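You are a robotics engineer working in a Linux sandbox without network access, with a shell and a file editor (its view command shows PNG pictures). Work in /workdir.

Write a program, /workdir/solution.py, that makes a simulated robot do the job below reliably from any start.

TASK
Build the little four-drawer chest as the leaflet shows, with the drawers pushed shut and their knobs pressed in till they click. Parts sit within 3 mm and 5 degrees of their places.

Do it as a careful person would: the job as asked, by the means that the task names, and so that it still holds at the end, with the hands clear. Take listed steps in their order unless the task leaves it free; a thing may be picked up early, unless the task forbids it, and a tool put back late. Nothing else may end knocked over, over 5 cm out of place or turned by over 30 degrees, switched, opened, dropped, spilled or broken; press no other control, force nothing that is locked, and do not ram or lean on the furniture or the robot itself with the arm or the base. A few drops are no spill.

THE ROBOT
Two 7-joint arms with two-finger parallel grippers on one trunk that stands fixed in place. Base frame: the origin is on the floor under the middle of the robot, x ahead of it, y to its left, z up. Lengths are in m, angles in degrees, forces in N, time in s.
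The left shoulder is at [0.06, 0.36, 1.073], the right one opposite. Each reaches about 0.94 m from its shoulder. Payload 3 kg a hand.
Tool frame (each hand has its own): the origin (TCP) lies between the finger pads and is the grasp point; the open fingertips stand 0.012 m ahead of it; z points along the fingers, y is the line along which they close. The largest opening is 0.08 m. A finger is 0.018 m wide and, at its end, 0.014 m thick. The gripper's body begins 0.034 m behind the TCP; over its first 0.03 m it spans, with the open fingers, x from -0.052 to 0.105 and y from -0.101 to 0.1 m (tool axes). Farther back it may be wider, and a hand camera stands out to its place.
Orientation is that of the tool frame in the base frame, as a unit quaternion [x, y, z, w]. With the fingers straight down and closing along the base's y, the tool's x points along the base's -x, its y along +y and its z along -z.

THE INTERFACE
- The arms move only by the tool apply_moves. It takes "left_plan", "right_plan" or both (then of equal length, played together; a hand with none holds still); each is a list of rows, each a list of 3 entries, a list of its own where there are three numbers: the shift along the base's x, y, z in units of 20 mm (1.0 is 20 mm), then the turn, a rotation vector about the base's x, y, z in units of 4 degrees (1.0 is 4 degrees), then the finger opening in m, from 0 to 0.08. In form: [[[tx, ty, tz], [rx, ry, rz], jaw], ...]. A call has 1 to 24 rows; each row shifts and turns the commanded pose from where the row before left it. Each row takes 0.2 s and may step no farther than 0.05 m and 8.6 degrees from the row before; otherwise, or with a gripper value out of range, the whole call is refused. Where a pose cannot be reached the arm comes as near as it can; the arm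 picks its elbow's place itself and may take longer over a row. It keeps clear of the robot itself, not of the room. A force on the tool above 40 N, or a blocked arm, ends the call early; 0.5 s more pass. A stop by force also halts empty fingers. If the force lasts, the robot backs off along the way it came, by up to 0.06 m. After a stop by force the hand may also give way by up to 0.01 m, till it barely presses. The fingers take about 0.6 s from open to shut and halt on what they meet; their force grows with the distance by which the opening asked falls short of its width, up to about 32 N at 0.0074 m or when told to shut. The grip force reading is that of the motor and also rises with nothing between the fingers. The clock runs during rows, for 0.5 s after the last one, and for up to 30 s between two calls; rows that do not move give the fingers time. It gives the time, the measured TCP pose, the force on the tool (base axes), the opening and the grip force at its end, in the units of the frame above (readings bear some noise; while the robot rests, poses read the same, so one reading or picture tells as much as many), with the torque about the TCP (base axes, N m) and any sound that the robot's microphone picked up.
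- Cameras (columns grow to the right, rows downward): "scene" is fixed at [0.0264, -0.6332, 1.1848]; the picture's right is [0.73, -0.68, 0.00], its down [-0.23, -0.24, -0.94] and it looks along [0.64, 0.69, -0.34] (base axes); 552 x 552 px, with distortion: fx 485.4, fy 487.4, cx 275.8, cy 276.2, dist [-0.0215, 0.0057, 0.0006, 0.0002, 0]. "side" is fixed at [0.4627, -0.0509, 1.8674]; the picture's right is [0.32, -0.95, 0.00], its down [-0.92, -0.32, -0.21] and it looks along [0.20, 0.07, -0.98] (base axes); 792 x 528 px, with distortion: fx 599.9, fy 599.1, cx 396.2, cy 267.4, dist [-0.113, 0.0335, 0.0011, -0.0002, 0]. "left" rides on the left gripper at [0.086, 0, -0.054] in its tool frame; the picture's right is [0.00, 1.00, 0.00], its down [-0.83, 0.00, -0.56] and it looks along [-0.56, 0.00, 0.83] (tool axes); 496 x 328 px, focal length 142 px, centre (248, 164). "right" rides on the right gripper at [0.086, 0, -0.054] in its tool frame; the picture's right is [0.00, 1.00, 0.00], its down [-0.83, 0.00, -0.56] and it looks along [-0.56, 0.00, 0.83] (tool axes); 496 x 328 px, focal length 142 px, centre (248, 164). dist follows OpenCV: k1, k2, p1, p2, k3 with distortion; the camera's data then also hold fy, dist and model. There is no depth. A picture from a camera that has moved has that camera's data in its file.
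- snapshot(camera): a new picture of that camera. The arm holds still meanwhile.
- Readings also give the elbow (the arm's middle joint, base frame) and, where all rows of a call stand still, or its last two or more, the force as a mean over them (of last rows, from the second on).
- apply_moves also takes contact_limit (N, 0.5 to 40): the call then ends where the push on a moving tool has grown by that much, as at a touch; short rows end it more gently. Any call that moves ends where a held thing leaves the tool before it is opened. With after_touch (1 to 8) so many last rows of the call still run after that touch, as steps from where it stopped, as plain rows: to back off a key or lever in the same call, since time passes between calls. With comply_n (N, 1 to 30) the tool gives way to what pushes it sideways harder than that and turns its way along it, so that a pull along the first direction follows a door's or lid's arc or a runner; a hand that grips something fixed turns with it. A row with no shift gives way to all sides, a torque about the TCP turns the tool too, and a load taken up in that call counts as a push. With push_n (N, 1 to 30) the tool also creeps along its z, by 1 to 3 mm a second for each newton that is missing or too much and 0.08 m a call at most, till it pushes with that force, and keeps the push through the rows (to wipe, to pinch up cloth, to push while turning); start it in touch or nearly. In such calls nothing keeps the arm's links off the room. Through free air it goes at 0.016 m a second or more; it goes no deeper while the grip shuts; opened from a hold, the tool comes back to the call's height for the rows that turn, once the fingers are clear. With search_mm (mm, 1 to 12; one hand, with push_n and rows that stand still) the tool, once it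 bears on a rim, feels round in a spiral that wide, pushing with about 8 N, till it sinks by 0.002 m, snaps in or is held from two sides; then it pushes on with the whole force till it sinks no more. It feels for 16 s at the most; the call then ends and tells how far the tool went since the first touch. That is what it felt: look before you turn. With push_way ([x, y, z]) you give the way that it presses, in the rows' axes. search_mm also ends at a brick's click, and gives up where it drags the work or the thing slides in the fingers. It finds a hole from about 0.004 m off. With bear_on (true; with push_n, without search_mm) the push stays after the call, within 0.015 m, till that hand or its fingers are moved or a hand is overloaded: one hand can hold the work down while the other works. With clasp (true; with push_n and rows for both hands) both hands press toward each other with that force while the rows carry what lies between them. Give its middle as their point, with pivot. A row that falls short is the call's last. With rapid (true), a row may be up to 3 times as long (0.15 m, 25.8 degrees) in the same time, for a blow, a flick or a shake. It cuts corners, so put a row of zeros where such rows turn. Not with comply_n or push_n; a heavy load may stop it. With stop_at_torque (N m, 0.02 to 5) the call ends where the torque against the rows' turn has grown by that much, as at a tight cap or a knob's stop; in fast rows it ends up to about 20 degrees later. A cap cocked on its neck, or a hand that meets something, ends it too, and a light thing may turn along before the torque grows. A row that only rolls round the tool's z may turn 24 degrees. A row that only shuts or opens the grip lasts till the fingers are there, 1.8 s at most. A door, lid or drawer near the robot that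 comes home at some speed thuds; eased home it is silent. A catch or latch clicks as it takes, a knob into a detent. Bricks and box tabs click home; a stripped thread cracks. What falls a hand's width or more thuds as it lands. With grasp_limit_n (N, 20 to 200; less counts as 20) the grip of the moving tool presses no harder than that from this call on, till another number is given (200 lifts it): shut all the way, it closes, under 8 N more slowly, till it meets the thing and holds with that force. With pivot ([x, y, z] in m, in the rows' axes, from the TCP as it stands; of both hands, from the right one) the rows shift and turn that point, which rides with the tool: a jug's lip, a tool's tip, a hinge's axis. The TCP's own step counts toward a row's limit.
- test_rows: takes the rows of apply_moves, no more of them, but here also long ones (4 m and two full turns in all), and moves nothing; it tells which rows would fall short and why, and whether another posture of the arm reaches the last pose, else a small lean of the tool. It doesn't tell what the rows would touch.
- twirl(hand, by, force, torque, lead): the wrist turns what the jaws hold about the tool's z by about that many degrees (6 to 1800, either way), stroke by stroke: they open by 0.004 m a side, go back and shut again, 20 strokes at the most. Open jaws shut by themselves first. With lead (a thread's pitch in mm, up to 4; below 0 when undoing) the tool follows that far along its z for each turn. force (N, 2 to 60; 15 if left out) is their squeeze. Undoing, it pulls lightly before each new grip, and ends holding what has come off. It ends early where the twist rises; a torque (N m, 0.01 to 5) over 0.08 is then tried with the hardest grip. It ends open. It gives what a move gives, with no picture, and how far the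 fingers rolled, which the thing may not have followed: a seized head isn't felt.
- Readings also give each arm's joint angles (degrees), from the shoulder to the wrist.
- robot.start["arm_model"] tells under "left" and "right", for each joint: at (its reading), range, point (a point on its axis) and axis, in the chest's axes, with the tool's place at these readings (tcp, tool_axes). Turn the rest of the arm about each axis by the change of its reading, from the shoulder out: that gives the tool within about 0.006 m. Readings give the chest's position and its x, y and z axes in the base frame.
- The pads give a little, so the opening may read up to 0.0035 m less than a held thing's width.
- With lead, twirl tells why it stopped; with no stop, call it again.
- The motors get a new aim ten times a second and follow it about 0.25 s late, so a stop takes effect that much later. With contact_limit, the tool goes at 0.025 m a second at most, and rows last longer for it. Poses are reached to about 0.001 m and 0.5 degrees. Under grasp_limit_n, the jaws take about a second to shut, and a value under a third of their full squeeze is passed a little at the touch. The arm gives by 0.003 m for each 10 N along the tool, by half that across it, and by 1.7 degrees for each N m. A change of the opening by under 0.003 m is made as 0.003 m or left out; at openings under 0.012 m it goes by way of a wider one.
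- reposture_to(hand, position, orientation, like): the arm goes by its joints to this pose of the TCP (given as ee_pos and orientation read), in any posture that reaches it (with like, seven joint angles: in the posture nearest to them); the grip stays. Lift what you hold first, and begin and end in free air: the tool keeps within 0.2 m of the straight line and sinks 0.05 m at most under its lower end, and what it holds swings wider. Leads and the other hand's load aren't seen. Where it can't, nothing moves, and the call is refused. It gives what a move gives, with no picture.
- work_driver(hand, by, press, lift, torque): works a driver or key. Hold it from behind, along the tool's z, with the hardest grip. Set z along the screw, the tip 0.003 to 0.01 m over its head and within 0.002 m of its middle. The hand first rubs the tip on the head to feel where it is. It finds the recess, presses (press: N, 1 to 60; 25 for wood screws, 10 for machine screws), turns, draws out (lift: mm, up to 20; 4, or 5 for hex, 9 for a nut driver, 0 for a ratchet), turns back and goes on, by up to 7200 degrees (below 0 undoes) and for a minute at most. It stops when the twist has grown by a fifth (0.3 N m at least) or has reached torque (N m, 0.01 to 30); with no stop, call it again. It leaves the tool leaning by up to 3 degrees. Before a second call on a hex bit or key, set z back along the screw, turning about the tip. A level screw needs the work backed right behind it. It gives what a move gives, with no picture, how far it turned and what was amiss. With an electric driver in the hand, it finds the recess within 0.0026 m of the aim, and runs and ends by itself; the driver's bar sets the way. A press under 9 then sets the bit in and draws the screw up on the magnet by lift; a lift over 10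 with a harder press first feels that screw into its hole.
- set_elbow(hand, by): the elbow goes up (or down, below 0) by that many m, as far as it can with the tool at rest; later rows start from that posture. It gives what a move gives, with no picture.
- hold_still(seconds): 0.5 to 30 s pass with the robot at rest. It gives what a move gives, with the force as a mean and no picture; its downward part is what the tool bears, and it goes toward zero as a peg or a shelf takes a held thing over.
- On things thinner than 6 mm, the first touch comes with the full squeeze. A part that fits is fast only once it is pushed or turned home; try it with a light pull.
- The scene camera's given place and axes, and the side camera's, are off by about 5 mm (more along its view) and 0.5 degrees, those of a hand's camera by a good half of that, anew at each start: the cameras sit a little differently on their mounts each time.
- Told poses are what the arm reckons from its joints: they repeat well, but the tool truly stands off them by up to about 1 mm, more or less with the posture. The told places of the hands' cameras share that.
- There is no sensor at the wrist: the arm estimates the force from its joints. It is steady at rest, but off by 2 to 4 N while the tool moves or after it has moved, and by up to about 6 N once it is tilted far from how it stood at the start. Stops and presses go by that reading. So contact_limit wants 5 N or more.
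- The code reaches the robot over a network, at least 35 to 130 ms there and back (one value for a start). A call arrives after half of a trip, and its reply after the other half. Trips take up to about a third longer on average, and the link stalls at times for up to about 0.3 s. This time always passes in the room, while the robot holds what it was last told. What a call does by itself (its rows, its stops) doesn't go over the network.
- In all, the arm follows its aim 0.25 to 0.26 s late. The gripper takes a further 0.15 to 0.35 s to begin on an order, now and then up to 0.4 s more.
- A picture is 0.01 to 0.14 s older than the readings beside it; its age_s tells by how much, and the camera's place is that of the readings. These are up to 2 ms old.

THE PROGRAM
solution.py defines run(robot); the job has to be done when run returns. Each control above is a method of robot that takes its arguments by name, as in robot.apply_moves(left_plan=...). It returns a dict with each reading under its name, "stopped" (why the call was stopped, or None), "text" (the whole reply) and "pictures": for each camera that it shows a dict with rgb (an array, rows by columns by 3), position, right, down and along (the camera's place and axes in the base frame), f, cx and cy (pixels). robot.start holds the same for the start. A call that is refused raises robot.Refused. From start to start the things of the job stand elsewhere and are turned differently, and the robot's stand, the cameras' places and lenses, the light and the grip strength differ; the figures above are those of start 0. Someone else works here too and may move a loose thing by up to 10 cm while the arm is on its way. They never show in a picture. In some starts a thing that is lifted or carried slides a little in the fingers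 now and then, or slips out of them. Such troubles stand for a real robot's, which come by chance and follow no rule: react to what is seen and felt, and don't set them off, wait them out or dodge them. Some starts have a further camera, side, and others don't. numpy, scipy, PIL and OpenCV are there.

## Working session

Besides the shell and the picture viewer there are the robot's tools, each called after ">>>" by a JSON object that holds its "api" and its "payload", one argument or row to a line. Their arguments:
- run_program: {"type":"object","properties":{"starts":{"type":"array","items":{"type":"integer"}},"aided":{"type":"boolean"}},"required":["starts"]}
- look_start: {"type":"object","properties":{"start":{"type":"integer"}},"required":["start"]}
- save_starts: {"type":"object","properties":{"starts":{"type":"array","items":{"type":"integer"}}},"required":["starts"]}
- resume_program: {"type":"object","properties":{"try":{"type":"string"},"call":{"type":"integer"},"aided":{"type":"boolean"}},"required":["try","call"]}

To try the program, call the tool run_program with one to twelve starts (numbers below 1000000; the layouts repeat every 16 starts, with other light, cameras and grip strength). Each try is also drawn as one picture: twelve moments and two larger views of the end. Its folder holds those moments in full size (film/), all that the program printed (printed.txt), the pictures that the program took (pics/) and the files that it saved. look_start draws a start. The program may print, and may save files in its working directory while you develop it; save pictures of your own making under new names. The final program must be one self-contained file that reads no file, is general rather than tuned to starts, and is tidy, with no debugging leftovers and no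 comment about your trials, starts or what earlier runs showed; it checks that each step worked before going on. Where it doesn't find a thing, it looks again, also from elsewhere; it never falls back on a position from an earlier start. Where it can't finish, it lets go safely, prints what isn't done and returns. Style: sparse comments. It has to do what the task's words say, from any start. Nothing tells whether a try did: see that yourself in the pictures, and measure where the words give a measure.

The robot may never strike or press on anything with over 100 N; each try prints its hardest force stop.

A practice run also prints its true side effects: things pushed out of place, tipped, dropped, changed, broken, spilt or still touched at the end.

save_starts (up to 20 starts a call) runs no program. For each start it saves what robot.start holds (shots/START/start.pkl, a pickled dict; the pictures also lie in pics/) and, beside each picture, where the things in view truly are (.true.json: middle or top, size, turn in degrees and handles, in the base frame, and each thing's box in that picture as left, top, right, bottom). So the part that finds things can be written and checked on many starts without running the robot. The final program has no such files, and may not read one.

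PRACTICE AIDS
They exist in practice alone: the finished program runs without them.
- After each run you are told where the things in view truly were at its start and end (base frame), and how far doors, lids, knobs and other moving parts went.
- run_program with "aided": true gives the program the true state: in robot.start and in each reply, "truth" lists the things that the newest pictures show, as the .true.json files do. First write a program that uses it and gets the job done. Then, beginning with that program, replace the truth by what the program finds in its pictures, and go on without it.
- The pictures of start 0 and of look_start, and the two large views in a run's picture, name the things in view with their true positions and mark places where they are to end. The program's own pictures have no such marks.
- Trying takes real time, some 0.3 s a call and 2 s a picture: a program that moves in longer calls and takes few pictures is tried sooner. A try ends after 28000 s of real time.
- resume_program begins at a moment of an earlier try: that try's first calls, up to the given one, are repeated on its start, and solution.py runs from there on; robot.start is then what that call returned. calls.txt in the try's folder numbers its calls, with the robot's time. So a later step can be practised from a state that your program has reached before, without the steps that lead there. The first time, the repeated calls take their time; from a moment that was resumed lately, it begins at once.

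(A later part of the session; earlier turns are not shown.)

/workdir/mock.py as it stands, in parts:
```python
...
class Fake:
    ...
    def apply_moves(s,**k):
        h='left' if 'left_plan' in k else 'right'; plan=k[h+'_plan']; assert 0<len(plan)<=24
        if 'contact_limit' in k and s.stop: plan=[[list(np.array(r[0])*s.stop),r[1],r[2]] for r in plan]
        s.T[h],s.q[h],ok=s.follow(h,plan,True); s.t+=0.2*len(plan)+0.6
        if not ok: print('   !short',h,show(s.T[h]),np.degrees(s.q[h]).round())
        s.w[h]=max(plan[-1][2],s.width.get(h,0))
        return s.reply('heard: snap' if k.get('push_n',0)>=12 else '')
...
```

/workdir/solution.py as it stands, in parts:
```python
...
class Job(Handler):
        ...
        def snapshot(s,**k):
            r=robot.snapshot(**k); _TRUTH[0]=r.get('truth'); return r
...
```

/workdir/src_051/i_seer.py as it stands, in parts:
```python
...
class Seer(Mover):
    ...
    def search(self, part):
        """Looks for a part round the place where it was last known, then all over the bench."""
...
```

```bash
cd /workdir; grep -l "search_mm" runs/*/trace.txt | wc -l; grep -h "search_mm" runs/0[2-5]*/trace.txt | cut -c1-260 | tail -8
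```

```text
16
851.1 r apply n2 {'push_n': 9, 'push_way': [0.997028116813455, -0.07703852466927226, 4.464569096198628e-07], 'search_mm': 3} [612.5   2.1 795.4] r[179.5 -46.   -4. ] F[-2.4  1.3 -1.3] w0.0164 the right tool went since the first touch: [0.0006, -0.0003, 0.0013]
868.7 r apply n2 {'push_n': 9, 'push_way': [0.9992950398033081, -0.03754228847826125, 5.678349199748942e-07], 'search_mm': 3} [624.  158.9 796.6] r[176.3 -45.7   0.4] F[-5.4  4.9 -4.2] w0.0163 the right tool went since the first touch: [0.0012, 0.0013, 0.0006]
975.6 r apply n2 {'push_n': 9, 'push_way': [0.9994028315285789, -0.03455402049459329, 5.674843808189904e-07], 'search_mm': 3} [624.5 158.5 847.5] r[-172.7  -46.4   -7.5] F[-5.5  2.  -0.8] w0.0163 the right tool went since the first touch: [0.0009, -0.0002, 0.0
755.8 r apply n2 {'push_n': 9, 'push_way': [0.9998875602062512, -0.014995564159797426, 5.669339893913138e-07], 'search_mm': 3} [542.1  61.9 800.2] r[177.2 -52.9   1.5] F[-7.   0.2 -3.2] w0.0534 the right tool went since the first touch: [0.0019, 0.0013, -0.001
824.2 r apply n2 {'push_n': 9, 'push_way': [0.9996393585185559, -0.0268542901654682, 5.668902732939226e-07], 'search_mm': 3} [544.5  62.7 797.3] r[-176.8  -53.4   -3.8] F[-5.8  0.8 -0.4] w0.0534 the right tool went since the first touch: [0.0015, 0.0002, -0.00
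884.2 r apply n2 {'push_n': 9, 'push_way': [0.9995863077368821, -0.02876131750508301, 5.669003872301503e-07], 'search_mm': 3} [546.3  62.1 798.4] r[-179.3  -48.7   -1.1] F[-7.   1.8  0.3] w0.0534 the right tool went since the first touch: [0.0013, -0.0006, -0.
950.8 r apply n2 {'push_n': 9, 'push_way': [0.9991474261693578, -0.04128463126672662, 5.666679333030448e-07], 'search_mm': 3} [548.2  66.4 800.7] r[-178.6  -43.    -2.5] F[-5.1 -1.2 -4. ] w0.0534 the right tool went since the first touch: [0.0012, 0.0013, -0.0
938.2 r apply n2 {'push_n': 9, 'push_way': [0.9999710635217012, -0.007607372560894854, 1.4108207499432808e-06], 'search_mm': 3} [624.9 100.3 846. ] r[-176.8  -46.6   -3. ] F[-8.1  0.8 -4.3] w0.0168 the right tool went since the first touch: [0.0023, -0.0002, 0
```

```bash
cd /workdir; cat > g5.py <<'E'
"""dowel pecks: where the TCP touched relative to where the dowel finally sat (tamp position), and how deep"""
import glob,re,sys,numpy as np
for f in sorted(g for r in sys.argv[1:] for g in glob.glob('runs/%s*/trace.txt'%r)):
    for part in open(f).read().split('# # ')[1:]:
        if part.startswith('fit_dowel') and 'held v' in part:
            L=part[part.rindex('held v') if 'TROUBLE' not in part else part.index('held v'):].split('\n'); rows=[]
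            for l in L:
                m=re.search(r'(\{.*?\}) \[(.*?)\] r\[(.*?)\] F\[(.*?)\] w(\S+)',l)
                if m: rows.append((m[1],np.array(m[2].split(),float),float(m[5]),'stopped' in l,np.array(m[3].split(),float)))
            rows=[r for r in rows if r[2]>0.005 and r[2]<0.01]
            if not rows: continue
            end=rows[-1][1]; z0=rows[0][1][2]
            print(f[5:16],'t%.0f'%abs(rows[0][4][1]),' '.join(('p' if 'push' in r[0] else '(%.1f %.1f)'%tuple(r[1][:2]-end[:2]))+'%.1f'%(r[1][2]-889) for r in rows if r[3] or 'push' in r[0])[:230])
E
python3 g5.py 040 043 044 045 046 051
```

```text
040_start33 t0 (0.6 0.4)2.4 p1.8 (1.6 0.5)1.9 p1.7 (-1.5 1.7)1.8 p1.8 (0.2 -1.0)-6.1 (0.1 -0.7)-6.1 p-6.5
040_start33 t0 (-0.2 -0.3)-5.6 (-0.2 0.1)-7.6 p-8.5
040_start42 t0 (-0.7 0.2)-14.4 p-14.6
040_start42 t0 (-0.6 0.7)-14.7 p-15.8
040_start44 t0 (0.1 0.1)-13.8 p-13.9
040_start44 t0 (-1.3 -1.3)-0.4 p-0.3 (1.0 -2.2)-0.3 p-0.8 (-2.2 -1.4)-0.9 p-1.0 (-1.0 -2.2)-0.7 p-0.9 (0.2 0.1)-5.8 (0.1 -0.3)-6.8 p-6.9
043_start34 t0 (0.0 -0.9)-16.3 p-16.4
043_start34 t0 (-1.8 -0.3)-2.3 p-2.4 (0.4 -0.5)-3.4 p-13.1 (0.0 -0.2)-16.1 p-16.2
043_start43 t0 (1.4 0.7)-1.2 p-1.7 (2.9 0.4)-1.6 p-1.4 (-0.5 0.1)-15.6 p-15.7
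043_start49 t0 (-0.2 -0.5)-8.0 (-0.2 -1.0)-10.3 p-11.4
043_start49 t0 (-0.2 -0.2)-3.9 p-7.0 (0.0 -0.2)-16.1 p-16.2
043_start58 t0 (2.1 -0.2)0.0 p0.0 (-0.6 0.8)-14.0 p-14.0
043_start58 t0 (-0.3 -0.4)-0.4 p-0.5 (-2.4 0.2)-0.6 p-0.4 (0.9 0.0)-1.0 p-1.3 (-0.6 1.4)-14.6 p-14.7
044_start37 t0 (-0.7 0.5)-4.8 (-0.2 0.3)-6.5 p-7.0
044_start37 t0 (0.0 -0.6)-3.0 p-3.9 (-0.9 0.4)-3.8 p-4.3 (-0.1 -0.3)-9.6 p-9.9
044_start39 t0 (-0.5 0.2)-7.2 (-0.2 0.1)-7.5 p-8.1
044_start39 t20 (-0.3 1.5)4.2 p-5.9 (-0.3 0.2)-8.2 p-8.3
044_start46 t0 (0.1 -0.4)-8.4 (-0.2 -0.2)-8.4 p-8.5
044_start46 t0 (-0.5 -1.0)-8.8 (-0.7 -0.6)-9.0 p-9.3
044_start65 t0 (0.1 -0.6)-1.5 p-1.5 (2.7 -1.2)-1.1 p-1.1 (-0.4 -0.2)-6.0 (-0.8 0.7)-8.2 p-10.0
044_start65 t0 (-1.1 -0.3)-5.5 (-0.6 -0.2)-7.4 p-9.2
045_start48 t0 (0.7 -0.3)-1.7 p-1.7 (-0.6 0.4)-4.8 (-0.3 0.1)-8.8 p-10.3
045_start48 t20 (-0.1 1.0)-15.1 p-15.3
045_start51 t0 (-0.5 1.8)-2.3 p-2.4 (-1.9 1.3)-1.1 p-1.4 (2.2 1.2)-1.3 p-1.3 (-0.2 3.1)-1.4 p-1.4 (-0.4 0.3)-15.6 p-15.6
045_start51 t0 (0.0 1.2)-5.5 (-0.1 0.7)-7.8 p-7.6
045_start52 t0 (-3.2 0.1)-2.8 p-2.8 (-2.1 0.4)-2.5 p-2.9 (-4.4 -0.5)-2.1 p-2.2 (-3.6 -1.0)-2.2 p-2.3 (-3.1 2.3)-2.3 p-2.4 (-0.9 0.5)-5.1 (-0.2 0.1)-7.1 p-7.7
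045_start52 t20 (-0.1 0.5)-15.4 p-15.4
045_start62 t0 (2.1 -0.2)-1.3 p-1.5 (3.5 -0.5)-1.3 p-1.3 (-0.1 0.1)-15.4 p-15.5
045_start62 t0 (-0.1 -0.5)-2.6 p-2.6 (-2.0 -1.4)-1.7 p-1.9 (1.8 -0.9)-2.0 p-2.2 (0.5 -0.8)-10.0 (0.1 -0.4)-10.5 p-15.8
046_start55 t0 (-0.4 0.3)-13.6 p-13.9
046_start55 t20 (-0.2 0.3)-13.8 p-13.9
046_start56 t0 (-1.2 0.4)-1.8 p-4.3 (-0.3 0.4)-10.0 p-13.6
046_start56 t36 (-0.7 0.8)-0.3 p-0.3 (-1.9 2.9)-1.8 p-3.6 (0.3 1.1)-3.0 p-3.8 (0.4 2.5)-3.4 p-4.0 (-0.4 0.1)-4.1 (0.0 0.3)-6.3 p-6.5
046_start57 t0 (-0.3 -2.0)-0.5 p-1.7 (-1.8 -1.0)-0.8 p-0.8 (0.6 -0.8)-1.5 p-1.6 (-0.3 0.5)-14.9 p-14.8
046_start57 t0 (-1.1 -0.6)-2.5 p-3.7 (0.1 -0.7)-7.9 p-8.0
046_start61 t0 (-0.8 0.1)-2.9 p-4.4 (0.0 -0.3)-9.1 p-9.2
046_start61 t0 (-1.8 -0.5)-2.0 p-2.1 (-0.1 -0.1)-16.1 p-16.1
051_start66 t0 (-0.6 0.7)-15.2 p-16.8
051_start66 t0 (0.1 -0.3)-15.4 p-15.4
051_start67 t0 (-3.4 -0.7)-0.3 p-0.7 (-1.7 0.4)-0.8 p-1.2 (-4.6 -0.1)-0.6 p-1.0 (-3.6 -1.4)-1.3 p-1.5 (-3.7 1.6)-1.2 p-1.6 (0.0 -0.1)-2.1 p-2.5 (-7.2 0.0)-2.2 p-2.6 (1.1 0.7)-3.2 p-3.6 (-7.9 0.0)-4.0 p-4.4 (-4.9 0.2)-10.2 p-18.8 (-1.6 -0.6)7.6 p
051_start68 t0 (-5.9 -0.2)-2.2 p-2.6 (-3.7 1.0)-1.6 p-1.8 (-7.9 1.1)-2.1 p-2.4 (-6.4 -1.1)-2.3 p-2.7 (-5.6 1.5)-2.9 p-3.5 (-2.4 1.1)-4.1 p-5.2 (-9.4 1.2)-3.8 p-4.2 (-0.7 0.5)-5.9 (-0.8 0.6)-9.1 p-9.8
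051_start69 t0 (-0.8 1.3)-0.9 p-0.9 (0.9 1.4)-1.3 p-1.4 (-2.8 1.6)-1.5 p-1.7 (-0.7 0.6)-4.4 p-5.9 (0.1 0.7)-12.8 p-12.7
051_start69 t0 (-4.3 0.7)-0.7 p-1.4 (-3.0 0.7)-0.8 p-0.7 (-5.3 0.8)-1.8 p-2.1 (-4.5 0.2)-2.2 p-2.7 (-4.0 2.1)-2.6 p-2.9 (-1.7 1.3)-3.7 (-0.6 0.5)-4.3 p-4.7 (-1.2 0.9)-3.9 (-0.1 1.1)-6.3 p-9.0
051_start70 t0 (-0.3 0.0)-4.1 (0.0 0.6)-7.5 p-8.2
051_start70 t0 (1.4 1.2)-0.5 p-0.2 (-0.2 0.4)-13.6 p-13.7
051_start72 t0 (-1.1 0.3)-3.3 (0.0 0.4)-6.8 p-6.9
051_start72 t36 (-0.4 -0.3)-3.2 p-3.6 (-0.1 -0.1)-8.5 p-8.6
```

```bash
cd /workdir; cat devlib.py | head -50; awk '$2>357 && $2<362' runs/051_start67/calls.txt | head; head -5 runs/051_start67/calls.txt; grep -nE " (30[89]|31[01])\." runs/051_start68/calls.txt | head -8;  grep -nE " (35[89]|36[01])\." runs/051_start67/calls.txt | head -8; grep -nE " (49[6789])\." runs/051_start69/calls.txt | head -8
```

```text
import pickle
np.set_printoptions(suppress=True,linewidth=200)
def show(T):
    return '%s r%s'%(np.round(T[:3,3]*1000,1),np.round(Rotation.from_matrix(T[:3,:3]).as_euler('xyz',degrees=True),1))
def truth_things(truth):
    out=[]
    for t in [t for t in truth if 'foot_top_z' in t]:
        x,y,z=t['centre']; T=flat(x,y,t['foot_top_z'][0],t['yaw']); n=t['name']
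        m={'chest plinth':(PLINTH,mm(0,0,0)),'left side panel':(LEFT_SIDE,mm(-3,0,0)),'right side panel':(RIGHT_SIDE,mm(3,0,0)),'middle panel':(MIDDLE,mm(0,0,0)),'back panel':(BACK,mm(0,0,0)),'dowel':(DOWEL,mm(0,0,0)),'chest top':(TOP,mm(0,0,0)),'small drawer':(DRAWER,mm(0,0,0)),'drawer knob':(KNOB,mm(0,0,10))}
        if n in m: out.append(Thing(n,m[n][0],T@m[n][1]))
    return out
def tr(arm,name):
    return [(t['centre'],t['yaw'],t['tilt']) for t in arm.state['truth'] if t['name']==name]
def say(arm,tag,r=None):
    extra='' if r is None else ' | '.join(l for l in r['text'].split('\n') if not l.startswith(('left_','right_','chest','time_s','left joints','right joints')))
    print(tag,show(arm.pose),'F',arm.force,'M',arm.reading('torque'),'w',arm.width,extra)
_call=Arm.call
def _traced(self,control,**a):
    r=_call(self,control,**a)
    extra=' | '.join(l for l in r['text'].split('\n') if not l.startswith(('left_','right_','chest','time_s','left joints','right joints','stops so far')))
    opts={k:v for k,v in a.items() if not k.endswith('_plan') and k not in('like','orientation','position')}
    n=len(a.get(self.hand+'_plan',[]))
    with open('trace.txt','a') as f: f.write('%.1f %s %s n%d %s %s F%s w%.4f %s @e%s q%s\n'%(r['time_s'],self.hand[0],control[:5],n,opts or '',show(self.pose),self.force,self.width,extra[:200],np.round(self.reading('elbow')*100).astype(int).tolist(),np.round(np.degrees(self.joints)).astype(int).tolist()))
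    return r
Arm.call=_traced
_LOG=[]
_View=View.__init__
def _logged(self,picture,eye,jaw,other_tool=None):
    _View(self,picture,eye,jaw,other_tool)
    d={k:(np.asarray(v,np.uint8) if k=='rgb' else v) for k,v in picture.items()}
    with open('views.pkl','ab') as f: pickle.dump((eye.hand,d,jaw,other_tool,eye.pose),f)
View.__init__=_logged
262 358.1 s apply_moves
263 358.2 s snapshot
264 359.2 s apply_moves
265 359.3 s snapshot
266 360.4 s apply_moves
267 361.6 s apply_moves
1 0.6 s test_rows
2 3.6 s apply_moves
3 3.8 s test_rows
4 3.9 s test_rows
5 4.0 s test_rows
241:241 308.0 s snapshot
242:242 309.7 s apply_moves
243:243 309.7 s snapshot
244:244 310.8 s apply_moves
245:245 311.9 s apply_moves
262:262 358.1 s apply_moves
263:263 358.2 s snapshot
264:264 359.2 s apply_moves
265:265 359.3 s snapshot
266:266 360.4 s apply_moves
267:267 361.6 s apply_moves
327:327 496.6 s apply_moves
328:328 496.7 s snapshot
329:329 497.6 s apply_moves
330:330 497.8 s snapshot
331:331 499.0 s apply_moves
```

```bash
cd /workdir; cat > r1.py <<'E'
import numpy as np
def run(robot):
    s=robot.start; h='left'; P=np.array(s[h+'_ee_pos'])*1e3; cmd=P.copy(); P0=P.copy()
    def go(*targets,**k):
        nonlocal cmd; rows=[]
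        for t in targets: rows.append([list((np.array(t)-cmd)/20),[0,0,0],0.0]); cmd=np.array(t,float)
        r=robot.apply_moves(**{h+'_plan':rows},**k); return np.array(r[h+'_ee_pos'])*1e3,r
    z=888.9; print(P0)
    for dy in (-2.1,-1.4,-0.7,0,0.7,1.4,2.1):
        out=[]
        for dx in (-2.1,-1.4,-0.7,0,0.7,1.4,2.1,2.8,3.5):
            x,y=727.2+dx,130.6+dy
            p,r=go([cmd[0],cmd[1],z+3],[x,y,z+3],[x,y,z+3],[x,y,z],[x,y,z-2.5]); out.append('%4.1f/%.0f'%(p[2]-z,r[h+'_wrist_force'][2]))
        print('%4.1f'%dy,' '.join(out))
    go([cmd[0],cmd[1],z+8]); r=robot.snapshot(camera=h); print([(t['name'],t['centre'],t.get('tilt')) for t in r['truth'] if t['name'] in('dowel','left side panel','chest plinth')],cmd)
E
cp r1.py solution.py
```

```text
(no output)
```

>>> {"api": "resume_program", "payload": {
  "try": "051_start67",
  "call": 264,
  "aided": true
}}

```text
start 67: the program ran to its end; ended at 463 s after 65 calls; force stops 0; side effects: cc dowel1 is still touched; picture: runs/052_start67/film.png
truly, at the start (base frame, m): chest plinth middle [0.875, 0.051, 0.751], turned -179.0 degrees; left side panel middle [0.688, 0.412, 0.801], turned -90.0 degrees; right side panel middle [0.688, 0.288, 0.801], turned -90.0 degrees; middle panel middle [0.685, 0.35, 0.801], turned -90.0 degrees; back panel middle [0.7, 0.21, 0.797], turned 0.0 degrees; dowel middle [0.785, 0.235, 0.764], turned 38.0 degrees; dowel middle [0.724, 0.146, 0.755], turned 115.0 degrees; chest top middle [0.833, 0.362, 0.768], turned 88.0 degrees; small drawer middle [0.832, -0.121, 0.771], turned -90.0 degrees; small drawer middle [0.832, -0.194, 0.771], turned -90.0 degrees; small drawer middle [0.832, -0.267, 0.771], turned -90.0 degrees; small drawer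 middle [0.832, -0.34, 0.771], turned -90.0 degrees; drawer knob middle [0.706, -0.12, 0.758], turned -90.0 degrees; drawer knob middle [0.706, -0.193, 0.758], turned -90.0 degrees; drawer knob middle [0.706, -0.266, 0.758], turned -90.0 degrees; drawer knob middle [0.706, -0.339, 0.758], turned -90.0 degrees
truly, at the end (base frame, m): chest plinth middle [0.728, 0.064, 0.751], turned -90.0 degrees; left side panel middle [0.731, 0.128, 0.806], turned -90.0 degrees; right side panel middle [0.731, 0.0, 0.806], turned -90.0 degrees; middle panel middle [0.724, 0.065, 0.806], turned -90.0 degrees; back panel middle [0.775, 0.064, 0.81], turned -90.0 degrees; dowel middle [0.785, 0.235, 0.764], turned 38.0 degrees; dowel middle [0.728, 0.133, 0.882], turned -59.0 degrees; chest top middle [0.833, 0.362, 0.768], turned 88.0 degrees; small drawer middle [0.832, -0.121, 0.771], turned -90.0 degrees; small drawer middle [0.832, -0.194, 0.771], turned -90.0 degrees; small drawer middle [0.832, -0.267, 0.771], turned -90.0 degrees; small drawer middle [0.832, -0.34, 0.771], turned -90.0 degrees; drawer knob middle [0.706, -0.12, 0.758], turned -90.0 degrees; drawer knob middle [0.706, -0.193, 0.758], turned -90.0 degrees; drawer knob middle [0.706, -0.266, 0.758], turned -90.0 degrees; drawer knob middle [0.706, -0.339, 0.758], turned -90.0 degrees
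[727.3 130.4 898.8]
-2.1  0.1/6  0.0/6  0.1/5 -0.1/6 -0.1/5  0.2/6 -0.1/5 -0.1/6 -0.3/6
-1.4 -0.2/4 -0.4/4 -0.4/4 -0.5/4 -0.4/4 -0.4/4 -0.4/4 -0.7/5 -0.7/4
-0.7 -1.0/4 -1.0/3 -1.0/3 -1.3/4 -1.2/2 -1.1/2 -1.3/2 -2.1/1 -3.0/-0
 0.0 -0.9/4 -1.0/4 -1.3/4 -1.0/3 -1.1/4 -1.4/2 -1.5/2 -2.2/2 -2.8/2
 0.7 -1.2/4 -1.3/2 -1.5/2 -1.5/2 -1.7/2 -1.8/2 -2.0/2 -2.2/2 -2.6/1
 1.4 -1.4/3 -1.5/3 -1.6/2 -2.0/2 -2.1/3 -2.2/3 -2.2/2 -1.9/2 -2.4/1
 2.1 -1.5/2 -1.5/2 -1.8/2 -2.2/2 -2.0/2 -1.9/2 -1.9/3 -2.1/4 -2.1/2
[('chest plinth', [0.728, 0.064, 0.751], 0), ('left side panel', [0.731, 0.128, 0.806], 0), ('dowel', [0.785, 0.235, 0.764], 0), ('dowel', [0.728, 0.133, 0.882], 11)] [730.7 132.7 896.9]
```

```bash
cd /workdir; ls; wc -l src/*
```

```text
build.py
collect1.py
devlib.py
dv.py
e1.py
e2.py
e3.py
e4.py
e5.py
e6.py
e7.py
e8.py
ed.py
f1.py
f10.py
f11.py
f2.py
f3.py
f4.py
f5.py
f6.py
f7.py
f8.py
f9.py
fl.py
g1.py
g2.py
g3.py
g4.py
g5.py
lib.py
m1.py
mall.sh
mock.py
mont.py
msweep.py
mv.py
pics
q1.py
q10.py
q11.py
q12.py
q13.py
q14.py
q15.py
q16.py
q2.py
q3.py
q4.py
q5.py
q6.py
q7.py
q8.py
q9.py
r1.py
runs
shots
solution.py
src
src_030
src_040
src_043
src_044
src_045
src_046
src_047
src_051
start0
t1.py
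t10.py
t11.py
t12.py
t13.py
t2.py
t3.py
t4.py
t5.py
t6.py
t7.py
t8.py
t9.py
tab.py
tab2.py
tv.py
u1.py
u10.py
u11.py
u12.py
u13.py
u14.py
u15.py
u2.py
u3.py
u4.py
u5.py
u6.py
u7.py
u8.py
u9.py
v
w1.py
w10.py
w11.py
w12.py
w2.py
w3.py
w4.py
w5.py
w6.py
w7.py
w8.py
w9.py
way.pkl
x0.py
x1.py
x2.py
x3.py
x4.py
    81 src/a_base.py
   132 src/b_shapes.py
    27 src/c_parts.py
   270 src/d_vision.py
   186 src/d_visionb.py
    52 src/e_kin.py
   195 src/f_arm.py
   272 src/g_world.py
   208 src/h_mover.py
   116 src/i_seer.py
   368 src/j_handler.py
   355 src/k_job.py
  2262 total
```

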